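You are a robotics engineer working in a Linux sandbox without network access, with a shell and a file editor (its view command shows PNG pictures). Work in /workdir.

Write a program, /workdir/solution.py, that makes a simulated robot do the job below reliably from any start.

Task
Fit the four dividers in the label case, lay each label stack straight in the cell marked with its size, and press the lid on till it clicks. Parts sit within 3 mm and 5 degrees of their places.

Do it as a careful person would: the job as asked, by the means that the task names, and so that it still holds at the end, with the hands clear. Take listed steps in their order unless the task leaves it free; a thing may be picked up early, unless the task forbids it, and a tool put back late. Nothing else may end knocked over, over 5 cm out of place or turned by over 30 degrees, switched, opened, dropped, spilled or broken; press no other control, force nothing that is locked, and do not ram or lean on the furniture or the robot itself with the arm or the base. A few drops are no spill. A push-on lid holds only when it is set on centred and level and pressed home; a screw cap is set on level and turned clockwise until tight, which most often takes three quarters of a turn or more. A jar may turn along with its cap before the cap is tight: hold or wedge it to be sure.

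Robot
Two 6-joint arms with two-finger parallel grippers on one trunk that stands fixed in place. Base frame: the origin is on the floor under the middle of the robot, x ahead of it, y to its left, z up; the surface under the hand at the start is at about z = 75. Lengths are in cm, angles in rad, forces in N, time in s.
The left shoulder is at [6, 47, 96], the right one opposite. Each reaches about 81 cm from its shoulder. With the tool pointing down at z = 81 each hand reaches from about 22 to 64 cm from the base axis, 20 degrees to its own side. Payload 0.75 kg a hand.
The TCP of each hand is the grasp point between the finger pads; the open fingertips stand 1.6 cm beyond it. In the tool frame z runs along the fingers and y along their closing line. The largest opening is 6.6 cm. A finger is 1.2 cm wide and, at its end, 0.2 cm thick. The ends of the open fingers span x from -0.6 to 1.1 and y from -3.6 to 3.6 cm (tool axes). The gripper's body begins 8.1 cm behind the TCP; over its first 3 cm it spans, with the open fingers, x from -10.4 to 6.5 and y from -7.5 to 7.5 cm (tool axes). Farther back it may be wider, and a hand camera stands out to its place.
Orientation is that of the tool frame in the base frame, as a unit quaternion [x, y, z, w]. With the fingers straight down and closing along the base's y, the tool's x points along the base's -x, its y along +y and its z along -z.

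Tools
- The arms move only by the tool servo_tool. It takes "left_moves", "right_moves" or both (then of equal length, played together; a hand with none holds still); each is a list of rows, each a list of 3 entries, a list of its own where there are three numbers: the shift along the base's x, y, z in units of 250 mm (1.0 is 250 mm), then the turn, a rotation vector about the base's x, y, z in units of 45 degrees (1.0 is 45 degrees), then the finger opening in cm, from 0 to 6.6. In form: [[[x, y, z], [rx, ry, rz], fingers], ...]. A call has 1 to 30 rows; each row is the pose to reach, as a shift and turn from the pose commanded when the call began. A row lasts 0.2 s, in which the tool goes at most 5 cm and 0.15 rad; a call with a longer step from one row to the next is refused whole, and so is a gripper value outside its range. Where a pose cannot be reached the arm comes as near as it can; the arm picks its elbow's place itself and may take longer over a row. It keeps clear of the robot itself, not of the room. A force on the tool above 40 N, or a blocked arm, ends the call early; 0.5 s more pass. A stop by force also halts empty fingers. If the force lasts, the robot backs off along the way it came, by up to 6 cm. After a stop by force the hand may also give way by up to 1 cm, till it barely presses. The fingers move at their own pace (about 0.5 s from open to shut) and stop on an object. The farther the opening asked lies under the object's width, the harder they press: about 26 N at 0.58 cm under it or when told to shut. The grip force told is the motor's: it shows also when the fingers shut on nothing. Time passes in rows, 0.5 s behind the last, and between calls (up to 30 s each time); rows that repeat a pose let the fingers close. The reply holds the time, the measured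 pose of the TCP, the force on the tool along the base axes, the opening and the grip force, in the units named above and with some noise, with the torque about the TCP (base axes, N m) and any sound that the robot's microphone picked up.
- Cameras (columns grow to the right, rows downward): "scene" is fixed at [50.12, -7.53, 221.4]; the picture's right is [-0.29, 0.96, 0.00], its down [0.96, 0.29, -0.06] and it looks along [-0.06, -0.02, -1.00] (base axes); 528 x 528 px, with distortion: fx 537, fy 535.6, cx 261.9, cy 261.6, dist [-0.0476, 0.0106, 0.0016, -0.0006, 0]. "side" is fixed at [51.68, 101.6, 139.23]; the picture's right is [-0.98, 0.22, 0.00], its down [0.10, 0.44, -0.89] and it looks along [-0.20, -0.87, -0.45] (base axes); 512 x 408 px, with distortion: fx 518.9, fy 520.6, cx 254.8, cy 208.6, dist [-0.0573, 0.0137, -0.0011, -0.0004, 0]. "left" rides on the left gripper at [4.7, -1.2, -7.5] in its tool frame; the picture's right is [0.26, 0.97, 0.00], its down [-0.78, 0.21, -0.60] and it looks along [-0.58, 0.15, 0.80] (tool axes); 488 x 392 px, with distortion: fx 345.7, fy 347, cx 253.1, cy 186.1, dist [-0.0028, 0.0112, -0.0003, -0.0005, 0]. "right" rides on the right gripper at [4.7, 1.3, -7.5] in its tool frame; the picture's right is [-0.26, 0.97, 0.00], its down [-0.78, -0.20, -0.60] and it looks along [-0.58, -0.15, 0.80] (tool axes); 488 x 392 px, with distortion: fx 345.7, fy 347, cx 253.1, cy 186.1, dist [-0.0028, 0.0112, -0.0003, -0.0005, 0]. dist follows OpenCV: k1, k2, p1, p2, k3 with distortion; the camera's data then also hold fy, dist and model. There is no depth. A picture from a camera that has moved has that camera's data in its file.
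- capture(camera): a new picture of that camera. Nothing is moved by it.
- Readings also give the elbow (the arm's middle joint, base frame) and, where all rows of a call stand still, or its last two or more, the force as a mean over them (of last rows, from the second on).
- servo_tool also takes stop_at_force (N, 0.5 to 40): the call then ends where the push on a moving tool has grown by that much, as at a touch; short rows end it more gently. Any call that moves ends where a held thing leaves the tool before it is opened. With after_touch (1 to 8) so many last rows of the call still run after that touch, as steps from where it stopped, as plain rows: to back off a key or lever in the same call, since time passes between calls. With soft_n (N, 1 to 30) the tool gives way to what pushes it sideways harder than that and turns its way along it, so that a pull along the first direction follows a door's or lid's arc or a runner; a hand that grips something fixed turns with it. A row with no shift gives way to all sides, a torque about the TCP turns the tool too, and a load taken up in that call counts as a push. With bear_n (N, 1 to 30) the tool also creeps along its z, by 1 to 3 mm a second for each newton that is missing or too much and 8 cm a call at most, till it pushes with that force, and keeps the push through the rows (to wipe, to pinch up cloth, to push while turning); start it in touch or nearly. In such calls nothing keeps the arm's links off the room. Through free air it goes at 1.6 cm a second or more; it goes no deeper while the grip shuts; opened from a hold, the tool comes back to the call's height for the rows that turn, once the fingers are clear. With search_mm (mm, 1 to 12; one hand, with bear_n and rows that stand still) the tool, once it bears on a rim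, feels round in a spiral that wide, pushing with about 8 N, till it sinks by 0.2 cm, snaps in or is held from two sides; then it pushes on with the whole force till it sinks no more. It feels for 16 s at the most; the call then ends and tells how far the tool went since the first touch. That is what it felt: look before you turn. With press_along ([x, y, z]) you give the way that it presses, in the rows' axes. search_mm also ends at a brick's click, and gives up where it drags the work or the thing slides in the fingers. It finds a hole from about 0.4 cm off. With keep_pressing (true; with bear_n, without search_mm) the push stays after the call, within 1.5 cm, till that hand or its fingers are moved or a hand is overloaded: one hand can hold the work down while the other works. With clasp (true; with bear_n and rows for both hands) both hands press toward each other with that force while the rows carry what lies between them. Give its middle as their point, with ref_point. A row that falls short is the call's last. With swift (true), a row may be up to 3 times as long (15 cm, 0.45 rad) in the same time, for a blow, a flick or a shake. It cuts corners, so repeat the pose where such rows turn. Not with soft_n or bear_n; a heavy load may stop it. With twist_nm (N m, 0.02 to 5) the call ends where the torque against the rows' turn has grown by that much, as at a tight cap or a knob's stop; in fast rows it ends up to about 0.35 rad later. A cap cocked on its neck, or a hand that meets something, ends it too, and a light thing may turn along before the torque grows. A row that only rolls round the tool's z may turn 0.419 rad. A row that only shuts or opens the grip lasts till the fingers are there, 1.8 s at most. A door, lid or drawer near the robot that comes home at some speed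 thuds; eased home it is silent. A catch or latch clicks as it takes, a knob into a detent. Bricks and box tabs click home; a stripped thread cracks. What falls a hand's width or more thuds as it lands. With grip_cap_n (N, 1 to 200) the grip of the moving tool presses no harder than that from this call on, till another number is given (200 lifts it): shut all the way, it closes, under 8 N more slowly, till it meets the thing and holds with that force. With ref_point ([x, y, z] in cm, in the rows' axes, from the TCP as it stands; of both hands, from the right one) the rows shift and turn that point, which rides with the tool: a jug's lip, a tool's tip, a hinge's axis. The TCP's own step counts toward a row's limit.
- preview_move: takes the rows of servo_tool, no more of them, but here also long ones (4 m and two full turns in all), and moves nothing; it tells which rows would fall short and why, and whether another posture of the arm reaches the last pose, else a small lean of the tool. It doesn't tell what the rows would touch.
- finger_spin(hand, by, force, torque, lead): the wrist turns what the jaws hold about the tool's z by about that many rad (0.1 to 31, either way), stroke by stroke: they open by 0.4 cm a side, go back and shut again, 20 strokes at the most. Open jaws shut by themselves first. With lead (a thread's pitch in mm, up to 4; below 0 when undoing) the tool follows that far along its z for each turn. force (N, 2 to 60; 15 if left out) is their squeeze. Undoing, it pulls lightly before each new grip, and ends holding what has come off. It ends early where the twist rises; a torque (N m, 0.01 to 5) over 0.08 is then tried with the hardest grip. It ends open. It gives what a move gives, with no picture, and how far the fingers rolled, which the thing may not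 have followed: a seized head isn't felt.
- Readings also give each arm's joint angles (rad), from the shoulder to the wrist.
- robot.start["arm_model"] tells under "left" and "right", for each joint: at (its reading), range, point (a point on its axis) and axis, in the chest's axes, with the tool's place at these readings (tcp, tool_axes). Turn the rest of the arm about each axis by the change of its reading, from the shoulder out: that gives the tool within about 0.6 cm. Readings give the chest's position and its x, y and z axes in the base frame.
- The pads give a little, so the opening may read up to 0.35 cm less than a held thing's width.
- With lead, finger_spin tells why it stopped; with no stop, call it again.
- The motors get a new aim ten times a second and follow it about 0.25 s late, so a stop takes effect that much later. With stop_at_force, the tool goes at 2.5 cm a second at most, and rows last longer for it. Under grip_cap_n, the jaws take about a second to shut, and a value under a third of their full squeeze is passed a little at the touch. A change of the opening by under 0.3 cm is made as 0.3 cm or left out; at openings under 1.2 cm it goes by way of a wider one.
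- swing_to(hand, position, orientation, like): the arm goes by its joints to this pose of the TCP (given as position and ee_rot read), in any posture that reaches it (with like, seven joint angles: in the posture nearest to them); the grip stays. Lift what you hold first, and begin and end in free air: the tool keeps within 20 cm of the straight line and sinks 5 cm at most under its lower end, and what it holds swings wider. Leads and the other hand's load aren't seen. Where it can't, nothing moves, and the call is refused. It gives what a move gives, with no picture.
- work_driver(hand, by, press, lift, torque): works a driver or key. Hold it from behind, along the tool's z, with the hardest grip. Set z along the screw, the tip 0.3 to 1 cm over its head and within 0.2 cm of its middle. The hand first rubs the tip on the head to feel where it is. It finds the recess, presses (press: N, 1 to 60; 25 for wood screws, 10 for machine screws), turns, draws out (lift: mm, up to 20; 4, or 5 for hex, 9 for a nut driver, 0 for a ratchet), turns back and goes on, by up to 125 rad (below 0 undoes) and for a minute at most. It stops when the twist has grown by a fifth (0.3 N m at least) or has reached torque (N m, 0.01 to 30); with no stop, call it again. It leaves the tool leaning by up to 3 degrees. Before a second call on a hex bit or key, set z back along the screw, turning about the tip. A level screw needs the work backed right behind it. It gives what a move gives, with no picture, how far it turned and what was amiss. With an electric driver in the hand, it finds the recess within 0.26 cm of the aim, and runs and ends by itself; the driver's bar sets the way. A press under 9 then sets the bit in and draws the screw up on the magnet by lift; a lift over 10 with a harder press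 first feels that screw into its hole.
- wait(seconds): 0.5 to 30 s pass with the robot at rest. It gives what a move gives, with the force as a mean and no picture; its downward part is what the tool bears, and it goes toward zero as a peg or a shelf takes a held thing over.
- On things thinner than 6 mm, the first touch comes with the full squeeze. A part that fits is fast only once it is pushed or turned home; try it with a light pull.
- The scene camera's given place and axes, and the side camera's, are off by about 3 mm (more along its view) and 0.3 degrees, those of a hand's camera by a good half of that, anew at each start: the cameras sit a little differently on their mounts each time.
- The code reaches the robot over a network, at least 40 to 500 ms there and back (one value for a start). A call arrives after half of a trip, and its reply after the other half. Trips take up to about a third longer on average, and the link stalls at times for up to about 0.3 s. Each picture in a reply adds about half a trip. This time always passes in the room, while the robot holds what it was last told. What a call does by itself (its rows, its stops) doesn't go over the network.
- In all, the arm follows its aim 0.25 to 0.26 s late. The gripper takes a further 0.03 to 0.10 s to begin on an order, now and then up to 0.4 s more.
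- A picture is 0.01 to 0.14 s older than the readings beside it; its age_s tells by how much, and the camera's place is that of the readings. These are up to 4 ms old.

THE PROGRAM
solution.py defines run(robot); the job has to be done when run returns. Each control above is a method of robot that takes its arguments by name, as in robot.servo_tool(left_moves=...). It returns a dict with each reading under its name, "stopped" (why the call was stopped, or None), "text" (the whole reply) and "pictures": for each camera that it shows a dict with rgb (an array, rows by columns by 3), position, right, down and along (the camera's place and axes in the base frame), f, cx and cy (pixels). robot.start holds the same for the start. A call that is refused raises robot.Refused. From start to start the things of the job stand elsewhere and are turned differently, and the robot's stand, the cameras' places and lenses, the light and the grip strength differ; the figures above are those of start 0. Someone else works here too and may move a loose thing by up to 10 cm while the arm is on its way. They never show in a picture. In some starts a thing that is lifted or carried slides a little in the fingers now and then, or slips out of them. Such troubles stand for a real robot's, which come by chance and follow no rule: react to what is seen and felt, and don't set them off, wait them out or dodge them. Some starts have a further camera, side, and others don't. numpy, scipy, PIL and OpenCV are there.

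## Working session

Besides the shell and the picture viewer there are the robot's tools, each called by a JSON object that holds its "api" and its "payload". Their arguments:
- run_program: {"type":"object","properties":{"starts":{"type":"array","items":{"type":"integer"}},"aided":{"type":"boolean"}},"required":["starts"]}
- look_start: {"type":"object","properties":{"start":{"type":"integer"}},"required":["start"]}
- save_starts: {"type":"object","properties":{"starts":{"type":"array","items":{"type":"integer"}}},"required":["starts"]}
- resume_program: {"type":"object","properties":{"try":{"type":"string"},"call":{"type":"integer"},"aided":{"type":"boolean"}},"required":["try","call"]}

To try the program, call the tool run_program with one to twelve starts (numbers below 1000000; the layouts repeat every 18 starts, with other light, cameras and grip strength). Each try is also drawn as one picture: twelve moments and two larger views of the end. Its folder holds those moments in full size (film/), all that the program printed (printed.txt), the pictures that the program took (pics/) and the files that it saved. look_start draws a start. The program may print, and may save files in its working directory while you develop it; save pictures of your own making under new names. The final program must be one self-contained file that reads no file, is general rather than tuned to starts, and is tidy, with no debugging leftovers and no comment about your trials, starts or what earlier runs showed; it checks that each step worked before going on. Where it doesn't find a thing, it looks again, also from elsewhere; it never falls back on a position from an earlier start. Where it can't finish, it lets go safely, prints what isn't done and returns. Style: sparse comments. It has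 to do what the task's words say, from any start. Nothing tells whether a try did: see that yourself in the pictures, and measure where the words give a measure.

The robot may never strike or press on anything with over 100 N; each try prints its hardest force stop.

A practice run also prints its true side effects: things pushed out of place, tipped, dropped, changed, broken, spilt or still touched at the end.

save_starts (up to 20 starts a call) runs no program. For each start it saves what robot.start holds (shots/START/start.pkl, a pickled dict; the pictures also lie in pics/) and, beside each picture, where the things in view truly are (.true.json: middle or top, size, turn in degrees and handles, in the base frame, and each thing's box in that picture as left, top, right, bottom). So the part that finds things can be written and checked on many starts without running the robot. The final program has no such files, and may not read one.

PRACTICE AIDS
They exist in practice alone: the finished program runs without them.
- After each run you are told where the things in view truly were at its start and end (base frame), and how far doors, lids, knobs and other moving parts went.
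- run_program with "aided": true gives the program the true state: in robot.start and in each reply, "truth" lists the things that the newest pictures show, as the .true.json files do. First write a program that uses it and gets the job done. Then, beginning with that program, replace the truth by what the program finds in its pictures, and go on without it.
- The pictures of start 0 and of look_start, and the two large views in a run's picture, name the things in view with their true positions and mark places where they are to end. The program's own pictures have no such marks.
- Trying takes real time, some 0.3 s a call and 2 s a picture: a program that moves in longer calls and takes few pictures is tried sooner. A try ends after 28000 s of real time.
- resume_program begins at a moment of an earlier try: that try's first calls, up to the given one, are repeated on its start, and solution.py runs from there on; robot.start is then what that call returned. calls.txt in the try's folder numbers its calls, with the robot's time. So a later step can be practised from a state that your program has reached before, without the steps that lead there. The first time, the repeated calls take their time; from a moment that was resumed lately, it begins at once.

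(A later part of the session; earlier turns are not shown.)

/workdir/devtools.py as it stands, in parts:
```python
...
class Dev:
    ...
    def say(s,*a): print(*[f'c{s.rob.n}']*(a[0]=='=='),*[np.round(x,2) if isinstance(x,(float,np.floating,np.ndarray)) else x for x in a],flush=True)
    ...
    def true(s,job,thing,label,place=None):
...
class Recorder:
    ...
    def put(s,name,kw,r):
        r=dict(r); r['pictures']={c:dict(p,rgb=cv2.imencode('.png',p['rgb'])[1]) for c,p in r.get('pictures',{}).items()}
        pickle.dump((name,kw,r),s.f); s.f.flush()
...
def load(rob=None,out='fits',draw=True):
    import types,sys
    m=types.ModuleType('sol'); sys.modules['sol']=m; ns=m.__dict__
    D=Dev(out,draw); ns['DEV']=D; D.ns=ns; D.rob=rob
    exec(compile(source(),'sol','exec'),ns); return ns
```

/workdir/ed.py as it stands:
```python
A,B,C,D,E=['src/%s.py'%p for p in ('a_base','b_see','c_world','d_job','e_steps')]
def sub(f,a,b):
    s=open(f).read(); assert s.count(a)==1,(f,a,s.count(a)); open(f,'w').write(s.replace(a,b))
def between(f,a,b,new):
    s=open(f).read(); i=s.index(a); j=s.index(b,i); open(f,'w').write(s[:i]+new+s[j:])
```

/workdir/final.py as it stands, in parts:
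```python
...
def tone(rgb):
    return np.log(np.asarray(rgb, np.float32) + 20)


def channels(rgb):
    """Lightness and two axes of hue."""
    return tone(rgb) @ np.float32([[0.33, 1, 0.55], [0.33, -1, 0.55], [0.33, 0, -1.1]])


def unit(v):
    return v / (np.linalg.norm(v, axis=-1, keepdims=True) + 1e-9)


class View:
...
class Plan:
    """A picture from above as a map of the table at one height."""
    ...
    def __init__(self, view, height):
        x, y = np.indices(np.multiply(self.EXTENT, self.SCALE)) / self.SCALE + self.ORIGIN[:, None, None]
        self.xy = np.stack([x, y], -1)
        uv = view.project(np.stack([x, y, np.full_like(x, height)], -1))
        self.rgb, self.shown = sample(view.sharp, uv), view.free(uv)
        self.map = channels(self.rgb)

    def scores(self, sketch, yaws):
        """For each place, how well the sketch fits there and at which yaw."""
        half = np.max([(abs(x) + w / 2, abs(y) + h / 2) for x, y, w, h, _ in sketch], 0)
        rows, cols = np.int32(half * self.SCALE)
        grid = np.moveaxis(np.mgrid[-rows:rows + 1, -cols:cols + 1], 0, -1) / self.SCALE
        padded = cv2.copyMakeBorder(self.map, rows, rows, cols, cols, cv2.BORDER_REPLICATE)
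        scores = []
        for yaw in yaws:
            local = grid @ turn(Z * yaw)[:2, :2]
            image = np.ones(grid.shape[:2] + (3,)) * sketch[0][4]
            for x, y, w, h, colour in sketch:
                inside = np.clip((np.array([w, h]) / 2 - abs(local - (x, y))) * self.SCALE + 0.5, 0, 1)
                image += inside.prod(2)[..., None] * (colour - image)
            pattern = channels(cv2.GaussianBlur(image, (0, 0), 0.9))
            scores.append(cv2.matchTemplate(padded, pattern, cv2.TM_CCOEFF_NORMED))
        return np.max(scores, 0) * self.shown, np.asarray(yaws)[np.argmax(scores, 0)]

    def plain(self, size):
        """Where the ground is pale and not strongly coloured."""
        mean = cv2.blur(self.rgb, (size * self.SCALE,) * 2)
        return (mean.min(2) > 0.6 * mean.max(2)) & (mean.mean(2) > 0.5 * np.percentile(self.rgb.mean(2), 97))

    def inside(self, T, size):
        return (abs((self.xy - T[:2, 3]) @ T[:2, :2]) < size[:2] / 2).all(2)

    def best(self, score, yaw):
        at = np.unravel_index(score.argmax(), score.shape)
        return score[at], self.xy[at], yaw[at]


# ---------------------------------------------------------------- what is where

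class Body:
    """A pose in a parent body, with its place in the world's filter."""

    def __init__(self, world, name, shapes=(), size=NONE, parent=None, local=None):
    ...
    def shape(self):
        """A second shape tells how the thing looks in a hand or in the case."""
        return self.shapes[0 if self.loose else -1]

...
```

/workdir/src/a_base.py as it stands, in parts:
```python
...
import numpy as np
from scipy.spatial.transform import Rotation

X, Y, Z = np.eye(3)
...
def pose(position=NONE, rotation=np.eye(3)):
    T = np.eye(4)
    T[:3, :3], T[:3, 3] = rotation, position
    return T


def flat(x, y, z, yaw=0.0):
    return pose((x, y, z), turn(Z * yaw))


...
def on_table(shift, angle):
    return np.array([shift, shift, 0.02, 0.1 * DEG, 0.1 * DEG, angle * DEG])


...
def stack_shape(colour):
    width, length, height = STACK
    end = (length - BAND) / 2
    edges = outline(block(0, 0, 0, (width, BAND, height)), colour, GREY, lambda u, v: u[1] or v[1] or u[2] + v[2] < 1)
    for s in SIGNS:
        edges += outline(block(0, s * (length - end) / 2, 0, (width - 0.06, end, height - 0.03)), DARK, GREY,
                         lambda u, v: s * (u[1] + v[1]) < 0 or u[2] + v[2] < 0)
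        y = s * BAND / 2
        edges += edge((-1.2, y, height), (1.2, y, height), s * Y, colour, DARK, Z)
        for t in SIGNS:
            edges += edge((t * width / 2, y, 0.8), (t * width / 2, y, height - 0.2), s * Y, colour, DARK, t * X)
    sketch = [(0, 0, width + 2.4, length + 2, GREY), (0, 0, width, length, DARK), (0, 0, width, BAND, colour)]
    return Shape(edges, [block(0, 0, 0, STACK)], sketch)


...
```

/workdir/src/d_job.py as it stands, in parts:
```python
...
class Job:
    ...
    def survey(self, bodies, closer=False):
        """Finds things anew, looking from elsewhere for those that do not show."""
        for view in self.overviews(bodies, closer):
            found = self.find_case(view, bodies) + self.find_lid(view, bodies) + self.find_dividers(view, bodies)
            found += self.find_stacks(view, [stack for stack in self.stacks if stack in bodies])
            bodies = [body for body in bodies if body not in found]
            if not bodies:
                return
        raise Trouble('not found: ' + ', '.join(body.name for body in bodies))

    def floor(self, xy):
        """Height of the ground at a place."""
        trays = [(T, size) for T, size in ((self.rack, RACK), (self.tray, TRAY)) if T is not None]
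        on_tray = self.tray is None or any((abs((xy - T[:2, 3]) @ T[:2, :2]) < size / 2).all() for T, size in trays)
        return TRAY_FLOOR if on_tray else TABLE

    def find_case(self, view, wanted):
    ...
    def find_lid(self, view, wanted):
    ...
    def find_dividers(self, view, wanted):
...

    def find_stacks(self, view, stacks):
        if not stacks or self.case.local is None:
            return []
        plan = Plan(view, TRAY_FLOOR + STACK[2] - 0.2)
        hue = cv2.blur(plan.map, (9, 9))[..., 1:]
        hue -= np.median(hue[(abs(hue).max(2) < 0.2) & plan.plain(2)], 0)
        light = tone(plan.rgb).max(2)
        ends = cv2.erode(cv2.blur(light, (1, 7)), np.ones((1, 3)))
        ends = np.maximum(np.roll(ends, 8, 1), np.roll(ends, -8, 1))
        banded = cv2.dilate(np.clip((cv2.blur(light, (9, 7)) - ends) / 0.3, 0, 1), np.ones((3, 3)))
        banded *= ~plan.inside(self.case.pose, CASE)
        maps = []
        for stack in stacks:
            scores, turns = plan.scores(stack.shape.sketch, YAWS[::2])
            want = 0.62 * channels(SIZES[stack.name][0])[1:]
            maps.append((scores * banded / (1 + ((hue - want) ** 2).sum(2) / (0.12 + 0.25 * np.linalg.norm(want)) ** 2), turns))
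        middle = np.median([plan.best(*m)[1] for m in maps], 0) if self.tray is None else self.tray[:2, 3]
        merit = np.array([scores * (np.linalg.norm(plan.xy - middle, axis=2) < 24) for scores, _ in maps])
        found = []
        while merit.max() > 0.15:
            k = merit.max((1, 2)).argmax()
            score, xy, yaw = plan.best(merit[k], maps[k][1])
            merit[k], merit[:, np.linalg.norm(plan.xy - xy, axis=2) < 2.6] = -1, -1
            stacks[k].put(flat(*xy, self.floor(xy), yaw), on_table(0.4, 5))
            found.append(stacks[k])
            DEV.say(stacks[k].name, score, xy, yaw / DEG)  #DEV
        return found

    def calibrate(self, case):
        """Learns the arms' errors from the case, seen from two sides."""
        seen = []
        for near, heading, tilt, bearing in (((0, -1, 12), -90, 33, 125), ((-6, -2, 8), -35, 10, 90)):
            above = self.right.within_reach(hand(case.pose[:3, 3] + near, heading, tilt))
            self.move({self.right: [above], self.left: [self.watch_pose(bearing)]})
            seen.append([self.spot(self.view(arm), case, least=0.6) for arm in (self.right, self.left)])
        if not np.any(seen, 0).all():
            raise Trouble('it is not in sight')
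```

View /workdir/v_st.png

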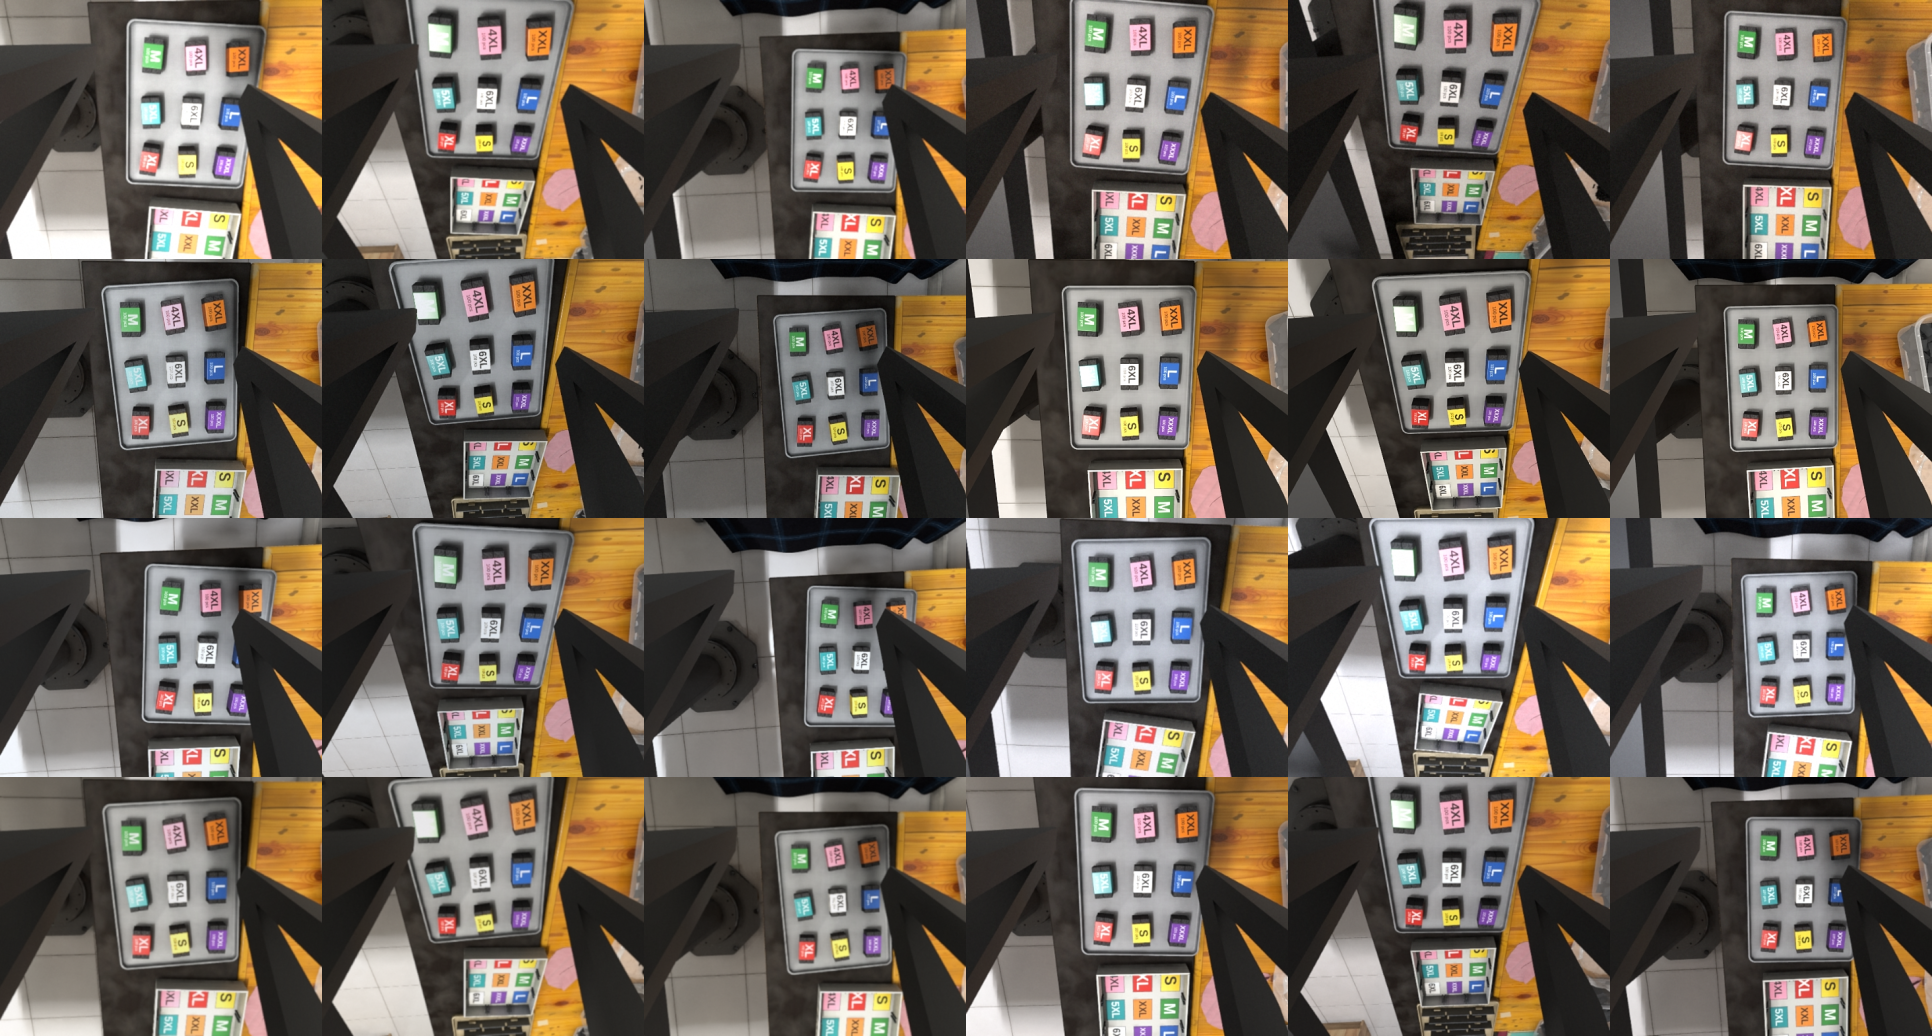

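```bash
cd /workdir && export OMP_NUM_THREADS=1 && cat > t32.py <<'EOF'
# caches plans for the stack finder
import devtools,pickle,numpy as np,types,cv2,sys,glob,json
ns=devtools.load(None,'/tmp/fits',draw=False); globals().update({k:v for k,v in ns.items() if not k.startswith('__')})
out=[]
def add(name,pic,cam,mask,tr,loose=None):
    if cam is None: cam=pose(pic['position'],np.c_[pic['right'],pic['down'],pic['along']])
    T=np.array([t['centre'][:2] for t in tr if t['name']=='label stack']); K=[t for t in tr if t['name']=='label case']
    if len(T)==9 and K: out.append(dict(name=name,pic=pic,cam=cam,mask=mask,T=T,case=flat(*K[0]['centre'][:2],75,np.radians(K[0]['yaw']+90)),loose=loose,yaw=[t['yaw']+90 for t in tr if t['name']=='label stack']))
for d in sorted(glob.glob('shots/*'),key=lambda d:int(d.split('/')[1])):
    st=pickle.load(open(d+'/start.pkl','rb')); add(d,st['pictures']['scene'],None,None,json.load(open(d+'/pics/000_scene.true.json'))['things'])
for r in pickle.load(open('t27.pkl','rb')):
    inside=[n for n,_ in r['inside']]
    if r['scene']: add(r['run'][9:]+'_%d'%r['n'],r['pic']['scene'],r['cam'],None,r['truth'],[n for n in SIZES if n not in inside])
for d in sorted(glob.glob('runs/023_*')):
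    R=pickle.load(open(d+'/ov.pkl','rb'))
    for r in R[:4]: add(d[-4:]+r['tag'],list(r['pic'].values())[0],r['cam'],r['mask'],R[0]['truth'])
pickle.dump(out,open('t32.pkl','wb')); print(len(out))
EOF
python t32.py; cat > t33.py <<'EOF'
import devtools,pickle,numpy as np,types,cv2,sys
from scipy.optimize import linear_sum_assignment
ns=devtools.load(None,'/tmp/fits',draw=False); globals().update({k:v for k,v in ns.items() if not k.startswith('__')})
ORDER='S M L XL XXL XXXL 4XL 5XL 6XL'.split()
R=pickle.load(open('t32.pkl','rb'))
def plan_of(r):
    v=View(r['pic'],types.SimpleNamespace(pose=r['cam']))
    if r['mask'] is not None: v.mask=r['mask']
    return Plan(v,TRAY_FLOOR+STACK[2]-0.2)
def geo(plan,band=(190,)*3,ex=(2.4,2)):
    light=np.repeat(plan.rgb.max(2,keepdims=True),3,2); keep=plan.map; plan.map=channels(light)
    w,l,_=STACK
    s=plan.scores([(0,0,w+ex[0],l+ex[1],(130,)*3),(0,0,w,l,(50,)*3),(0,0,w,BAND,band)],YAWS[::2]); plan.map=keep; return s
def peaks(plan,score,turns,n=16):
    score=score.copy(); out=[]
    for _ in range(n):
        out.append(plan.best(score,turns)); score[np.linalg.norm(plan.xy-out[-1][1],axis=2)<2.6]=-1
    return out
if __name__=='__main__':
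    rec=[]
    for r in R:
        plan=plan_of(r); loose=r['loose'] if r['loose'] is not None else ORDER
        T={n:r['T'][ORDER.index(n)] for n in loose}; T={n:t for n,t in T.items() if not (abs((t-r['case'][:2,3]))<9).all()}
        if not T: continue
        mid=np.mean(list(T.values()),0); near=(np.linalg.norm(plan.xy-mid,axis=2)<24)&~plan.inside(r['case'],CASE)
        light=tone(plan.rgb).max(2); ends=cv2.erode(cv2.blur(light,(1,7)),np.ones((1,3))); ends=np.maximum(np.roll(ends,8,1),np.roll(ends,-8,1))
        banded=cv2.dilate(np.clip((cv2.blur(light,(9,7))-ends)/0.3,0,1),np.ones((3,3)))
        hue=cv2.blur(plan.map,(9,7)); g=np.median(hue[(abs(hue[...,1:]).max(2)<0.2)&plan.plain(2)],0)
        s,t=geo(plan); P=peaks(plan,s*near*banded,t,20)
        off=np.median([min((t-p[1] for p in P),key=np.linalg.norm) for t in T.values()],0)
        rows=[]
        for sc,xy,yaw in P:
            n=min(T,key=lambda n:np.linalg.norm(T[n]-off-xy)); e=T[n]-off-xy; i,j=np.int32((xy-plan.ORIGIN)*4)
            rows.append(dict(pic=r['name'],name=n if np.linalg.norm(e)<2 else None,sc=sc,e=e,dyaw=np.degrees(yaw)-r['yaw'][ORDER.index(n)],c=hue[i,j]-g,sides=[hue[min(i+d,247),j]-g for d in (-9,9)],xy=xy,g=g))
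        rec+=rows; t=[q['sc'] for q in rows if q['name']]; f=[q['sc'] for q in rows if not q['name']]
        print(r['name'],len(t),len(T),'true min %.2f false max %.2f'%(min(t),max(f)),'err %.1f'%max(np.linalg.norm(q['e']) for q in rows if q['name']),flush=True)
    pickle.dump(rec,open('t33.pkl','wb'))
EOF
time python t33.py > t33.txt; awk '{printf "%s %s/%s %s %s %s | ", $1,$2,$3,$6,$9,$11; if (NR%4==0) print ""}' t33.txt
```

```text
132
shots/0 9/9 0.49 0.59 0.2 | shots/1 9/9 0.56 0.60 0.2 | shots/2 9/9 0.62 0.58 0.2 | shots/3 9/9 0.61 0.59 0.3 | 
shots/4 9/9 0.49 0.62 0.3 | shots/5 9/9 0.75 0.61 0.2 | shots/6 9/9 0.67 0.56 0.2 | shots/7 9/9 0.72 0.68 0.2 | 
shots/8 9/9 0.64 0.60 0.2 | shots/9 9/9 0.72 0.66 0.3 | shots/10 9/9 0.64 0.55 0.1 | shots/11 9/9 0.56 0.63 0.2 | 
shots/12 9/9 0.58 0.58 0.2 | shots/13 9/9 0.64 0.61 0.3 | shots/14 9/9 0.58 0.59 0.2 | shots/15 9/9 0.78 0.71 0.2 | 
shots/16 9/9 0.78 0.66 0.2 | shots/17 9/9 0.57 0.61 0.2 | shots/2000 9/9 0.74 0.62 0.3 | shots/2001 9/9 0.55 0.60 0.4 | 
shots/2002 9/9 0.75 0.59 0.1 | shots/2003 9/9 0.65 0.57 0.3 | shots/2004 9/9 0.60 0.57 0.2 | shots/2005 9/9 0.75 0.62 0.2 | 
shots/2006 9/9 0.59 0.61 0.4 | shots/2007 9/9 0.55 0.59 0.2 | shots/2008 9/9 0.58 0.62 0.2 | shots/2009 9/9 0.69 0.65 0.3 | 
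shots/2010 9/9 0.62 0.62 0.3 | shots/2011 9/9 0.59 0.57 0.2 | shots/2012 9/9 0.60 0.61 0.2 | shots/2013 9/9 0.77 0.63 0.4 | 
shots/2014 9/9 0.67 0.69 0.2 | shots/2015 9/9 0.60 0.56 0.2 | shots/2016 9/9 0.58 0.58 0.2 | shots/2017 9/9 0.67 0.56 0.3 | 
shots/2018 9/9 0.73 0.64 0.3 | shots/2019 9/9 0.56 0.61 0.2 | shots/2020 9/9 0.72 0.60 0.2 | shots/2021 9/9 0.57 0.57 0.2 | 
shots/2022 9/9 0.62 0.58 0.2 | shots/2023 9/9 0.65 0.58 0.2 | shots/2024 9/9 0.56 0.68 0.2 | shots/2025 9/9 0.51 0.58 0.2 | 
shots/2026 9/9 0.66 0.68 0.2 | shots/2027 9/9 0.69 0.57 0.2 | shots/2028 9/9 0.57 0.61 0.3 | shots/2029 9/9 0.61 0.53 0.2 | 
shots/2030 9/9 0.66 0.57 0.2 | shots/2031 9/9 0.75 0.68 0.4 | shots/2032 9/9 0.68 0.56 0.2 | shots/2033 9/9 0.63 0.58 0.3 | 
shots/2034 9/9 0.63 0.55 0.2 | shots/2035 9/9 0.60 0.56 0.2 | shots/2036 9/9 0.58 0.58 0.2 | shots/2037 9/9 0.54 0.60 0.2 | 
shots/2038 9/9 0.52 0.62 0.3 | shots/2039 9/9 0.77 0.60 0.2 | start131_2 9/9 0.67 0.56 0.2 | start131_358 3/3 0.68 0.59 0.2 | 
start196_2 9/9 0.78 0.64 0.2 | start196_105 9/9 0.77 0.66 0.2 | start196_225 9/9 0.78 0.65 0.2 | start262_2 9/9 0.56 0.65 0.2 | 
start262_223 7/7 0.56 0.63 0.3 | start262_288 5/5 0.56 0.65 0.2 | start282_2 9/9 0.60 0.59 0.2 | start282_398 1/1 0.06 0.57 0.0 | 
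start301_2 9/9 0.67 0.63 0.2 | start301_214 7/7 0.68 0.62 0.2 | start323_2 9/9 0.60 0.62 0.3 | start323_201 8/8 0.58 0.63 0.3 | 
start1008_2 9/9 0.61 0.58 0.2 | start1027_2 9/9 0.61 0.58 0.2 | start1046_2 9/9 0.73 0.64 0.3 | start1046_299 4/4 0.72 0.55 0.3 | Traceback (most recent call last):
  File "/workdir/t33.py", line 36, in <module>
    print(r['name'],len(t),len(T),'true min %.2f false max %.2f'%(min(t),max(f)),'err %.1f'%max(np.linalg.norm(q['e']) for q in rows if q['name']),flush=True)
                                                                  ~~~^^^
ValueError: min() iterable argument is empty

real	0m29.081s
user	0m28.236s
sys	0m0.710s
```

```bash
cd /workdir && export OMP_NUM_THREADS=1 && sed -i "s/        print(r\['name'\],len(t)/        if t: print(r['name'],len(t)/" t33.py && python t33.py > t33.txt; tail -n 36 t33.txt | awk '{printf "%s %s/%s %s %s %s | ", $1,$2,$3,$6,$9,$11; if (NR%4==0) print ""}'; cat > t34.py <<'EOF'
import pickle,numpy as np,cv2
rec=pickle.load(open('t33.pkl','rb'))
col=dict(zip('S M L XL XXL XXXL 4XL 5XL 6XL'.split(),[(235,205,45),(50,140,65),(45,90,185),(205,50,48),(230,125,40),(115,65,165),(235,160,190),(55,160,165),(160,160,160)]))
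ims=[]
for mode in range(2):
    im=np.full((800,800,3),255,np.uint8)
    for q in rec:
        d=min(np.linalg.norm((q['c']-s)*(1,.6,.6)) for s in q['sides'])
        u,v=(q['c'][1]*250+400,500-q['c'][2]*250) if mode==0 else (d*600+20,780-q['sc']*800)
        if q['name']: cv2.circle(im,(int(u),int(v)),3,col[q['name']][::-1],-1)
        elif q['sc']>.3: cv2.drawMarker(im,(int(u),int(v)),(0,0,0),cv2.MARKER_CROSS,5)
    if mode==0: cv2.line(im,(400,0),(400,800),(0,0,0)); cv2.line(im,(0,500),(800,500),(0,0,0))
    ims.append(im)
cv2.imwrite('v_st.png',np.hstack(ims))
print('dyaw',np.percentile([abs(q['dyaw']) for q in rec if q['name']],[50,90,99]))
EOF
python t34.py
```

```text
start1202_393 4/4 0.78 0.58 0.2 | start1221_2 9/9 0.68 0.65 0.4 | start1221_171 9/9 0.55 0.65 0.4 | start1221_207 9/9 0.61 0.65 0.2 | 
1181scene 9/9 0.64 0.65 0.1 | 1181tray80 9/9 0.50 0.57 0.4 | 1181tray62 9/9 0.52 0.43 0.6 | 1181tray88 9/9 0.44 0.64 0.7 | 
2000scene 9/9 0.74 0.61 0.3 | 2000tray80 9/9 0.56 0.58 0.5 | 2000tray62 9/9 0.56 0.41 0.6 | 2000tray88 9/9 0.61 0.61 0.4 | 
2002scene 9/9 0.75 0.60 0.1 | 2002tray80 9/9 0.54 0.58 0.4 | 2002tray62 9/9 0.50 0.49 0.9 | 2002tray88 9/9 0.57 0.63 0.5 | 
2010scene 9/9 0.63 0.61 0.3 | 2010tray80 6/9 0.42 0.76 1.4 | 2010tray62 7/9 0.35 0.63 1.9 | 2010tray88 6/9 0.42 0.82 1.9 | 
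2014scene 9/9 0.73 0.69 0.2 | 2014tray80 8/9 0.44 0.55 0.8 | 2014tray62 9/9 0.44 0.46 1.3 | 2014tray88 7/9 0.43 0.58 0.7 | 
2037scene 9/9 0.58 0.64 0.2 | 2037tray80 9/9 0.54 0.57 0.5 | 2037tray62 9/9 0.47 0.42 0.5 | 2037tray88 9/9 0.59 0.59 0.4 | 
2038scene 6/9 0.51 0.61 0.2 | 2038tray80 9/9 0.55 0.59 0.4 | 2038tray62 9/9 0.47 0.50 0.9 | 2038tray88 9/9 0.58 0.63 0.7 | 
2039scene 9/9 0.72 0.65 0.2 | 2039tray80 9/9 0.61 0.56 0.5 | 2039tray62 9/9 0.54 0.40 0.5 | 2039tray88 8/9 0.59 0.61 0.5 | 
dyaw [ 2.    5.   14.16]
```

View /workdir/v_st.png

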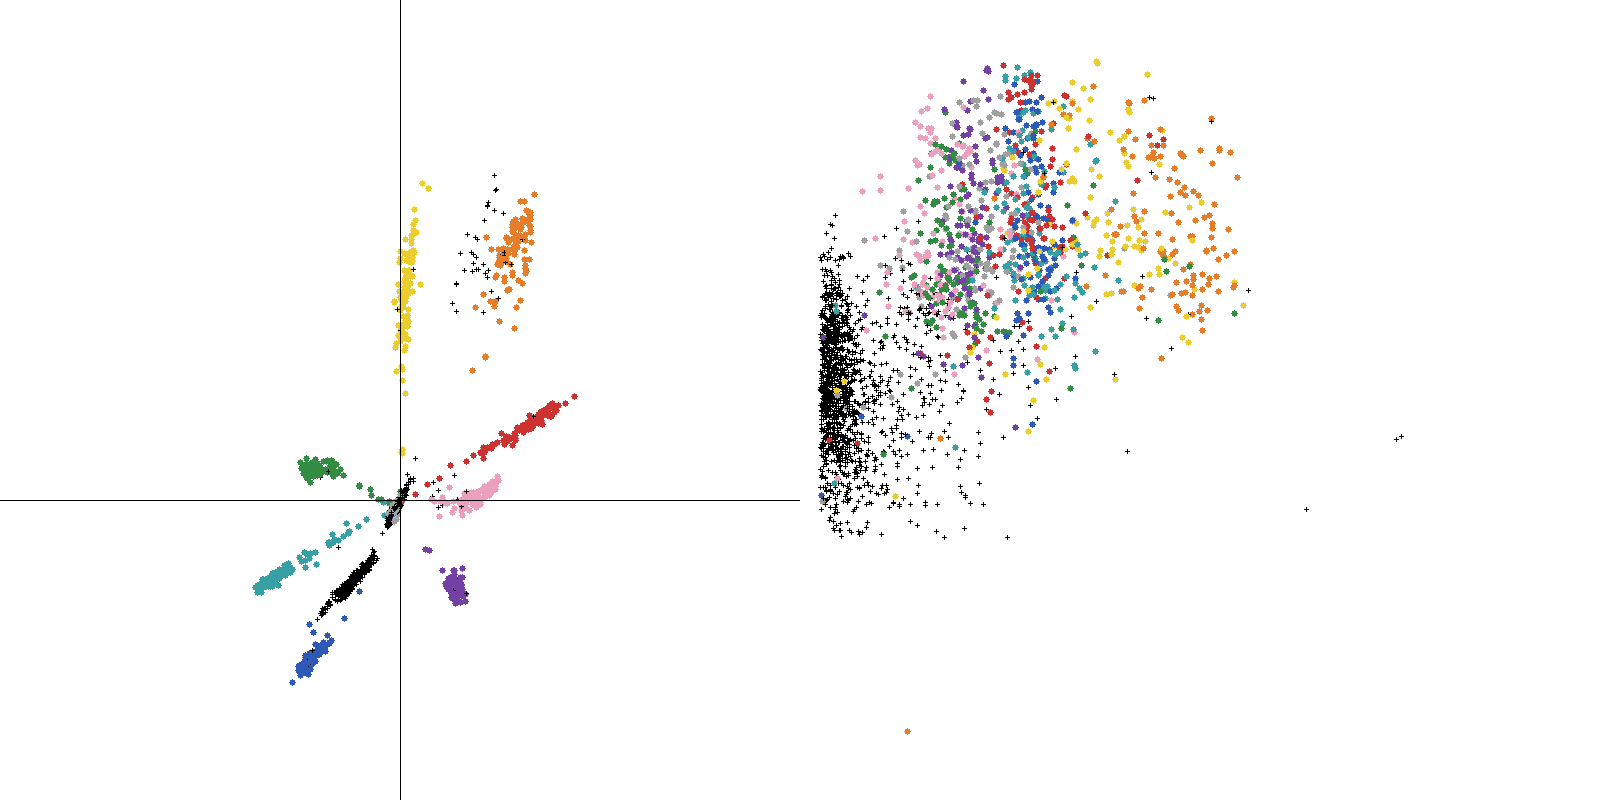

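```bash
cd /workdir && export OMP_NUM_THREADS=1 && cp -r src src_ctx8 && python - <<'EOF'
from ed import *
sub(A,"(0, 0, width, length, DARK), (0, 0, width, BAND, colour)]","(0, 0, width, length, DARK), (0, 0, width, BAND, PALE)]")
sub(B,'''def unit(v):''','''def brightness(rgb):
    return tone(rgb).max(-1)


def unit(v):''')
sub(B,"        self.map = channels(self.rgb)\n","")
sub(B,"def scores(self, sketch, yaws):","def scores(self, sketch, yaws, look=channels):")
sub(B,"cv2.copyMakeBorder(self.map, rows","cv2.copyMakeBorder(look(self.rgb), rows")
sub(B,"pattern = channels(cv2.GaussianBlur","pattern = look(cv2.GaussianBlur")
sub(B,'''    def inside(self, T, size):''','''    def banded(self):
        """Where a patch has darker ends beside it and stands out from the ground before and behind it."""
        light, patch = brightness(self.rgb), cv2.blur(channels(self.rgb), (9, 7))
        dark = cv2.erode(cv2.blur(light, (1, 7)), np.ones((1, 3)))
        ends = cv2.blur(light, (9, 7)) - np.max([np.roll(dark, 8 * s, 1) for s in SIGNS], 0)
        ground = np.min([np.linalg.norm(patch - np.roll(patch, 9 * s, 0), axis=2) for s in SIGNS], 0)
        return cv2.dilate(np.clip(ends / 0.3, 0, 1), np.ones((3, 3))) * np.clip(ground / 0.2, 0, 1)

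    def likeness(self, colours):
        """For each colour, where the hue is its own, though paled by glare."""
        hue = cv2.blur(channels(self.rgb), (9, 7))[..., 1:]
        hue -= np.median(hue[(abs(hue).max(2) < 0.2) & self.plain(2)], 0)
        for want in channels(colours)[:, 1:]:
            gain = np.clip(hue @ want / (want @ want + 1e-6), 0.25, 1.1)[..., None]
            yield 1 / (1 + (((hue - gain * want) / (0.1 + 0.08 * gain * np.linalg.norm(want))) ** 2).sum(2) ** 2)

    def inside(self, T, size):''')
between(D,"    def find_stacks(self","    def calibrate",'''    def find_stacks(self, view, wanted):
        stacks = [stack for stack in self.stacks if stack.loose]
        if self.case.local is None or not any(stack in wanted for stack in stacks):
            return []
        plan = Plan(view, TRAY_FLOOR + STACK[2] - 0.2)
        scores, turns = plan.scores(stacks[0].shape.sketch, YAWS[::2], brightness)
        scores *= plan.banded() * ~plan.inside(self.case.pose, CASE)
        merit = scores * list(plan.likeness([SIZES[stack.name][0] for stack in stacks]))
        middle = np.median([plan.best(m, turns)[1] for m in merit], 0) if self.tray is None else self.tray[:2, 3]
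        merit *= np.linalg.norm(plan.xy - middle, axis=2) < 24
        found = []
        while merit.max() > 0.25:
            k = merit.max((1, 2)).argmax()
            score, xy, yaw = plan.best(merit[k], turns)
            merit[k], merit[:, np.linalg.norm(plan.xy - xy, axis=2) < 2.6] = -1, -1
            found.append(stacks[k])
            if stacks[k] in wanted:
                stacks[k].put(flat(*xy, self.floor(xy), yaw), on_table(0.4, 5))
            DEV.say(stacks[k].name, score, xy, yaw / DEG)  #DEV
        # a missing band may be one that glare has made look pale
        return [stack for stack in found if min(SIZES[stack.name][0]) < 150 or set(wanted) & set(stacks) <= set(found)]

''')
sub(D,"""            found = self.find_case(view, bodies) + self.find_lid(view, bodies) + self.find_dividers(view, bodies)
            found += self.find_stacks(view, [stack for stack in self.stacks if stack in bodies])
            bodies = [body for body in bodies if body not in found]
""","""            for find in (self.find_case, self.find_lid, self.find_dividers, self.find_stacks):
                found = find(view, bodies)
                bodies = [body for body in bodies if body not in found]
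""")
EOF
cat > t35.py <<'EOF'
import devtools,pickle,numpy as np,types,cv2,sys
ns=devtools.load(None,'/tmp/fits',draw=False); globals().update({k:v for k,v in ns.items() if not k.startswith('__')})
ORDER='S M L XL XXL XXXL 4XL 5XL 6XL'.split(); st=pickle.load(open('shots/0/start.pkl','rb')); low=[]
for r in pickle.load(open('t32.pkl','rb')):
    job=Job(types.SimpleNamespace(start=st)); said=[]; DEV.say=lambda *a:said.append(a)
    v=View(r['pic'],types.SimpleNamespace(pose=r['cam']))
    if r['mask'] is not None: v.mask=r['mask']
    job.case.put(r['case'],on_table(1,1))
    for s in job.stacks:
        t=r['T'][ORDER.index(s.name)]
        if r['loose'] is not None and (s.name not in r['loose'] or (abs(t-r['case'][:2,3])<9).all()): s.put(r['case'],on_table(1,1),job.case)
    L=[s for s in job.stacks if s.loose]
    if not L: continue
    if len(L)<9: job.tray=flat(r['case'][0,3],r['case'][1,3]+25,75)
    f=job.find_stacks(v,L); sc={a[0]:a[1] for a in said}
    E={s:r['T'][ORDER.index(s.name)]-s.pose[:2,3] for s in L if s.name in sc}; m=np.median(list(E.values()),0) if E else 0; out=[]
    for s in L:
        if s not in E: out.append(s.name+':----'); continue
        e=np.linalg.norm(E[s]-m)
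        if e>1.2 or sc[s.name]<.38: out.append(f"{s.name}:{sc[s.name]:.2f}"+'?'*(s not in f)+(f"!{e:.1f}" if e>1.2 else ''))
    if out: print(r['name'],' '.join(out),flush=True)
EOF
time python t35.py
```

```text
shots/2002 S:0.34!1.2 XL:---- 6XL:0.78?!10.1 5XL:----
shots/2038 6XL:0.50!14.5
start262_2 6XL:0.50!14.6
start262_223 6XL:0.47!14.5
start282_398 XXL:----
start1046_366 XXL:0.84!4.4 4XL:0.55!4.4
start1104_359 4XL:----
start1181_3 XL:0.28!17.3 4XL:0.72!17.4
start1221_398 XXL:0.85!2.2 4XL:0.52!2.2
start1221_402 XXL:0.85!2.3 4XL:0.52!2.3
1181scene XL:0.28!17.3 4XL:0.72!17.4
1181tray80 4XL:0.44!1.4
1181tray62 M:---- 6XL:0.60?!10.1
2002scene S:0.32 XL:---- 5XL:----
2002tray62 M:---- 6XL:0.55?!10.2
2010tray62 M:---- XL:0.42!1.3 6XL:0.57?!10.6
2014tray80 L:----
2014tray62 XL:0.44!1.5 6XL:0.41!14.4
2014tray88 L:---- XXXL:----
2037tray62 M:---- 6XL:0.55?!10.0
2038scene L:0.55!25.3 XXL:0.33 6XL:0.50?!14.4 4XL:----
2038tray62 M:---- 6XL:0.53?!10.1
2039tray62 M:0.35
2039tray88 L:0.37
real	0m39.104s
user	0m38.384s
sys	0m0.352s
```

```bash
cd /workdir && export OMP_NUM_THREADS=1 && cat > t36.py <<'EOF'
import devtools,pickle,numpy as np,types,cv2,sys
ns=devtools.load(None,'/tmp/fits',draw=False); globals().update({k:v for k,v in ns.items() if not k.startswith('__')})
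ims=[]
for r in pickle.load(open('t32.pkl','rb')):
    if r['name'] not in sys.argv[1:]: continue
    v=View(r['pic'],types.SimpleNamespace(pose=r['cam'])); plan=Plan(v,77.5)
    s,t=plan.scores(stack_shape((1,1,1)).sketch,YAWS[::2],brightness); b=plan.banded()
    c=np.int32((r['T'].mean(0)-plan.ORIGIN)*4); row=[]
    for im in (plan.rgb,np.repeat(np.clip(s,0,1)[...,None]*255,3,2),np.repeat(np.clip(s*b,0,1)[...,None]*255,3,2)):
        im=cv2.copyMakeBorder(im.astype(np.uint8),100,100,100,100,0)[c[0]+40:c[0]+160,c[1]+10:c[1]+190,::-1]
        row.append(cv2.resize(im,None,fx=3,fy=3,interpolation=cv2.INTER_NEAREST))
    ims.append(np.hstack(row))
cv2.imwrite('v_st.png',np.vstack(ims))
EOF
python t36.py 2038scene start262_2 2014tray62
```

```text
(no output)
```

View /workdir/v_st.png

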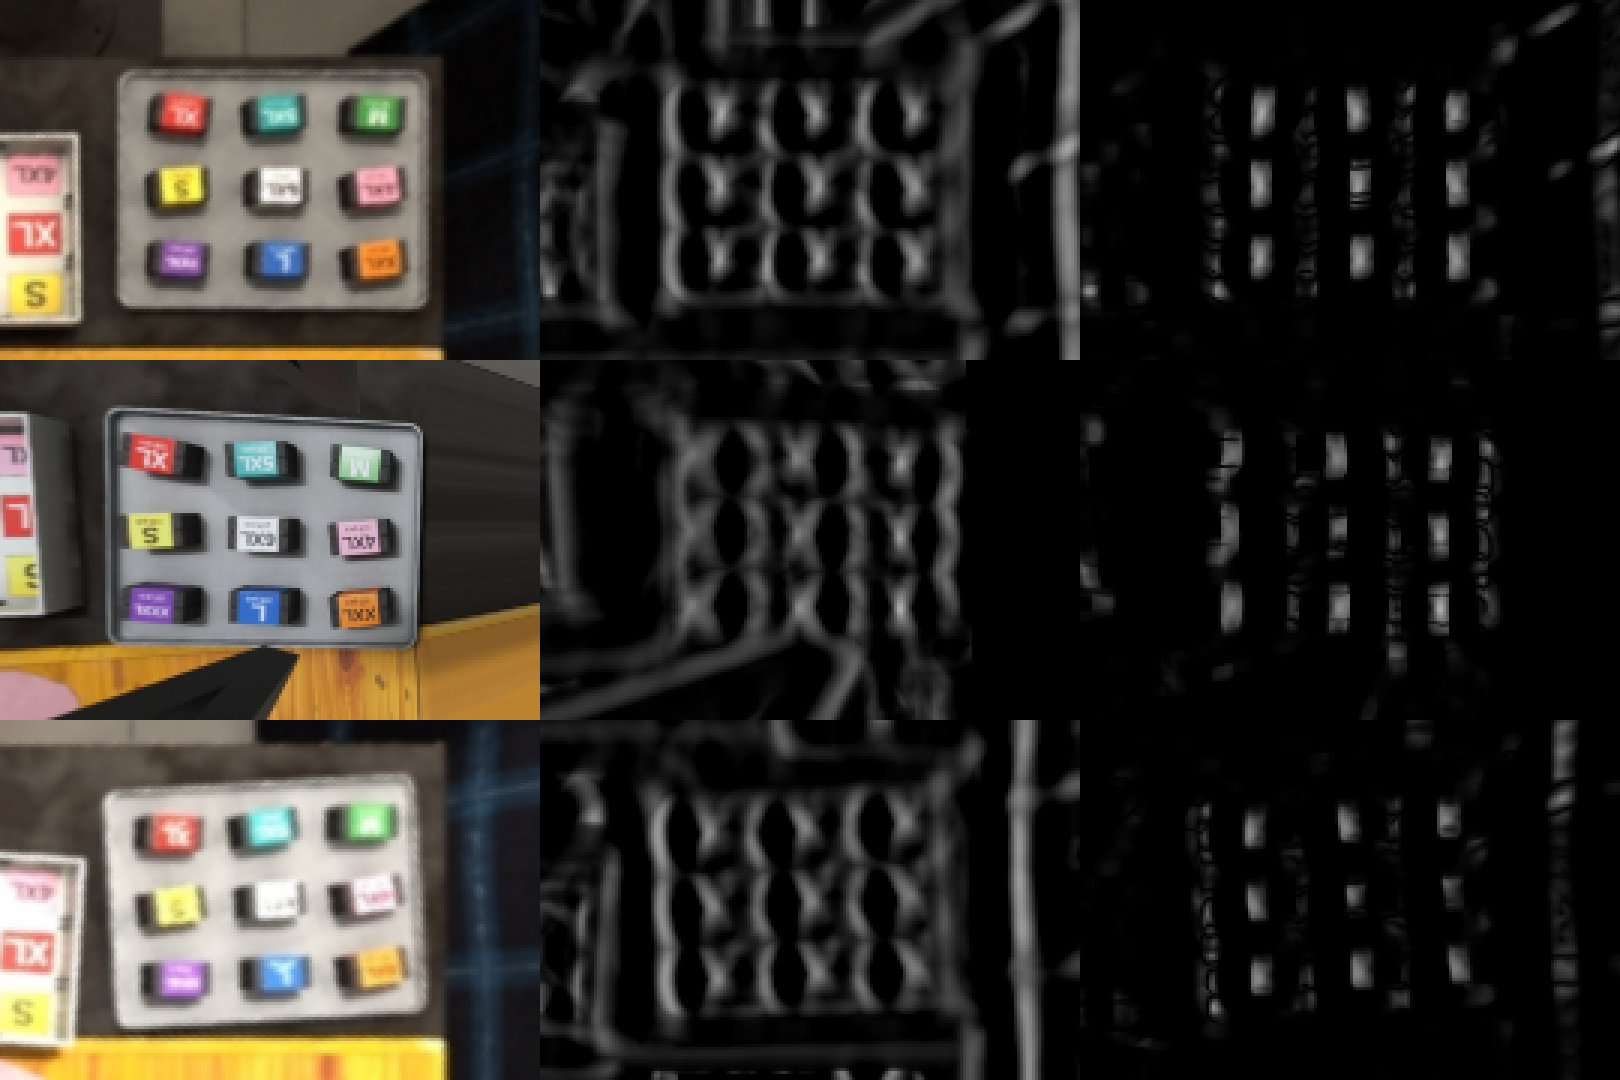

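```bash
cd /workdir && export OMP_NUM_THREADS=1 && cat > t37.py <<'EOF'
from t33 import *
rec=[]
for r in R:
    plan=plan_of(r); loose=r['loose'] if r['loose'] is not None else ORDER
    T={n:r['T'][ORDER.index(n)] for n in loose}; T={n:t for n,t in T.items() if not (abs((t-r['case'][:2,3]))<9).all()}
    if len(T)<3: continue
    mid=np.mean(list(T.values()),0); near=(np.linalg.norm(plan.xy-mid,axis=2)<24)&~plan.inside(r['case'],CASE)
    light=brightness(plan.rgb); closed=cv2.blur(cv2.morphologyEx(light,cv2.MORPH_CLOSE,np.ones((4,4))),(7,7))
    ends=cv2.erode(cv2.blur(light,(1,7)),np.ones((1,3))); ends=np.maximum(np.roll(ends,8,1),np.roll(ends,-8,1))
    banded=cv2.dilate(np.clip((cv2.blur(light,(9,7))-ends)/0.3,0,1),np.ones((3,3)))
    ground=tone(cv2.dilate(cv2.medianBlur(np.uint8(plan.rgb.min(2)),33),np.ones((25,25))))
    hue=cv2.blur(channels(plan.rgb),(9,7)); g=np.median(hue[(abs(hue[...,1:]).max(2)<0.2)&plan.plain(2)],0)
    s,t=plan.scores(stack_shape((1,1,1)).sketch,YAWS[::2],brightness); P=peaks(plan,s*near*banded,t,25)
    off=np.median([min((t-p[1] for p in P[:14]),key=np.linalg.norm) for t in T.values()],0)
    for sc,xy,yaw in P:
        n=min(T,key=lambda n:np.linalg.norm(T[n]-off-xy)); e=T[n]-off-xy; i,j=np.int32((xy-plan.ORIGIN)*4)
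        rec.append(dict(pic=r['name'],name=n if np.linalg.norm(e)<2 else None,sc=sc,c=hue[i,j]-g,f=(closed-ground)[i,j],sides=[hue[min(i+d,247),j]-g for d in (-9,9)]))
col=dict(zip(ORDER,[(235,205,45),(50,140,65),(45,90,185),(205,50,48),(230,125,40),(115,65,165),(235,160,190),(55,160,165),(160,160,160)]))
im=np.full((700,1200,3),255,np.uint8)
for q in rec:
    u,v=q['f']*500+600,680-np.linalg.norm(q['c'][1:])*480
    if q['name']: cv2.circle(im,(int(u),int(v)),3,col[q['name']][::-1],-1)
for q in rec:
    u,v=q['f']*500+600,680-np.linalg.norm(q['c'][1:])*480
    if not q['name'] and q['sc']>.3: cv2.drawMarker(im,(int(u),int(v)),(0,0,0),cv2.MARKER_CROSS,5)
for x in (-.4,-.2,0,.2): cv2.line(im,(int(600+500*x),0),(int(600+500*x),700),(0,0,255) if x else (0,0,0))
cv2.imwrite('v_st.png',im)
print(np.percentile([q['f'] for q in rec if q['name']=='6XL'],[0,2,10,50]),np.percentile([q['f'] for q in rec if not q['name'] and q['sc']>.3 and np.linalg.norm(q['c'][1:])<.15],[50,90,98,100]))
EOF
python t37.py
```

```text
[0.14 0.2  0.31 0.4 ] [0.05 0.14 0.36 0.75]
```

View /workdir/v_st.png

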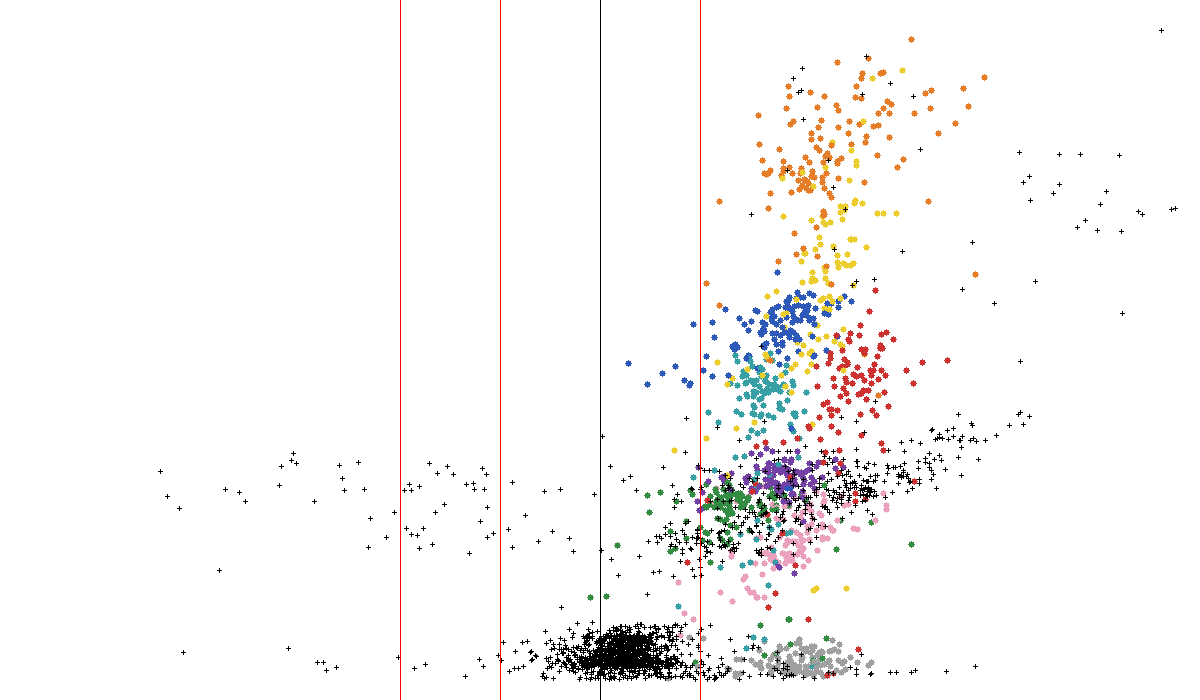

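```bash
cd /workdir && export OMP_NUM_THREADS=1 && python - <<'EOF'
from ed import *
sub(A,"from scipy.spatial.transform import Rotation\n","from scipy.optimize import linear_sum_assignment\nfrom scipy.spatial.transform import Rotation\n")
between(B,"    def banded(self):","    def inside(self, T, size):",'''    def banded(self):
        """Where a patch is brighter than the ground and lies between dark ends."""
        light = brightness(self.rgb)
        patch = cv2.blur(cv2.morphologyEx(light, cv2.MORPH_CLOSE, np.ones((4, 4))), (7, 7))
        dark = cv2.erode(cv2.blur(light, (1, 7)), np.ones((3, 5)))
        ends = np.max([np.roll(dark, 8 * s, 1) for s in SIGNS], 0)
        ground = cv2.dilate(cv2.medianBlur(np.uint8(self.rgb.min(2)), 33), np.ones((25, 25)))
        ground = tone(np.maximum(ground, 0.35 * np.percentile(self.rgb, 98)))
        return np.clip((patch - ends) / 0.4, 0, 1) * np.clip((patch - ground) / 0.25, 0, 1)

    def likeness(self, places, colours):
        """How near the hue at each place is to each colour, which glare may pale."""
        hue = cv2.blur(channels(self.rgb), (9, 7))[..., 1:]
        hue -= np.median(hue[(abs(hue).max(2) < 0.2) & self.plain(2)], 0)
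        got = hue[tuple(np.int32((np.array(places) - self.ORIGIN) * self.SCALE).T)]
        want = channels(colours)[:, None, 1:]
        want = want * np.clip((got * want).sum(2) / ((want ** 2).sum(2) + 1e-6), 0.2, 1.1)[..., None]
        return 1 / (1 + (np.linalg.norm(got - want, axis=2) / (0.1 + 0.08 * np.linalg.norm(want, axis=2))) ** 3)

''')
sub(B,'''        return score[at], self.xy[at], yaw[at]
''','''        return score[at], self.xy[at], yaw[at]

    def peaks(self, score, yaw, count, apart):
        for _ in range(count):
            peak = self.best(score, yaw)
            score = score * (np.linalg.norm(self.xy - peak[1], axis=2) > apart)
            yield peak
''')
between(D,"        scores *= plan.banded()","        # a missing band",'''        scores *= plan.banded() * ~plan.inside(self.case.pose, CASE)
        fits, places, yaws = map(np.array, zip(*plan.peaks(scores, turns, 60, 2.6)))
        merit = fits * plan.likeness(places, [SIZES[stack.name][0] for stack in stacks])
        middle = np.median(places[merit.argmax(1)], 0) if self.tray is None else self.tray[:2, 3]
        merit *= (merit > 0.2) * (np.linalg.norm(places - middle, axis=1) < 24)
        found = []
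        for k, n in zip(*linear_sum_assignment(merit, maximize=True)):
            if merit[k, n] and stacks[k] in wanted:
                stacks[k].put(flat(*places[n], self.floor(places[n]), yaws[n]), on_table(0.4, 5))
                found.append(stacks[k])
                DEV.say(stacks[k].name, merit[k, n], places[n], yaws[n] / DEG)  #DEV
''')
EOF
time python t35.py
```

```text
shots/2002 XL:0.30!17.2 5XL:---- 4XL:0.67?!17.3
shots/2038 L:0.34 6XL:0.28!14.7
start262_2 6XL:0.42!12.6
start262_223 6XL:0.37
start262_288 6XL:0.36
start282_398 XXL:----
start1046_366 XXL:0.83!4.4 4XL:0.55!4.4
start1104_359 4XL:----
start1181_3 XL:0.34!17.3 4XL:0.72!17.4
start1221_2 M:0.31
start1221_171 M:----
start1221_207 M:0.23
start1221_398 XXL:0.77!2.2 4XL:0.51!2.2
start1221_402 XXL:0.78!2.3 4XL:0.51!2.3
1181scene XL:0.34!17.3 4XL:0.72!17.4
1181tray80 L:0.30 M:0.33 S:0.33 XL:0.37 6XL:0.37 5XL:0.36
1181tray62 M:0.28
2000tray80 5XL:0.30
2000tray88 XL:0.25
2002scene XL:0.30!17.2 5XL:---- 4XL:0.62?!17.4
2002tray62 M:0.21
2010tray80 XL:0.27 5XL:0.27
2010tray62 M:---- XL:0.42!1.3 6XL:0.55?!10.6
2014tray80 L:----
2014tray62 XL:0.44!1.3
2014tray88 L:0.25!6.1 XXXL:---- 6XL:0.35?!20.0
2037tray80 5XL:0.21
2037tray62 M:---- 6XL:0.41?!10.0
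2038scene L:0.33 M:0.35 XXL:0.28 6XL:0.30!13.2 5XL:0.37 4XL:0.22
2038tray62 M:---- 6XL:0.50?!10.1
2039tray62 M:0.36
2039tray88 L:0.28
real	0m56.666s
user	0m55.235s
sys	0m0.434s
```

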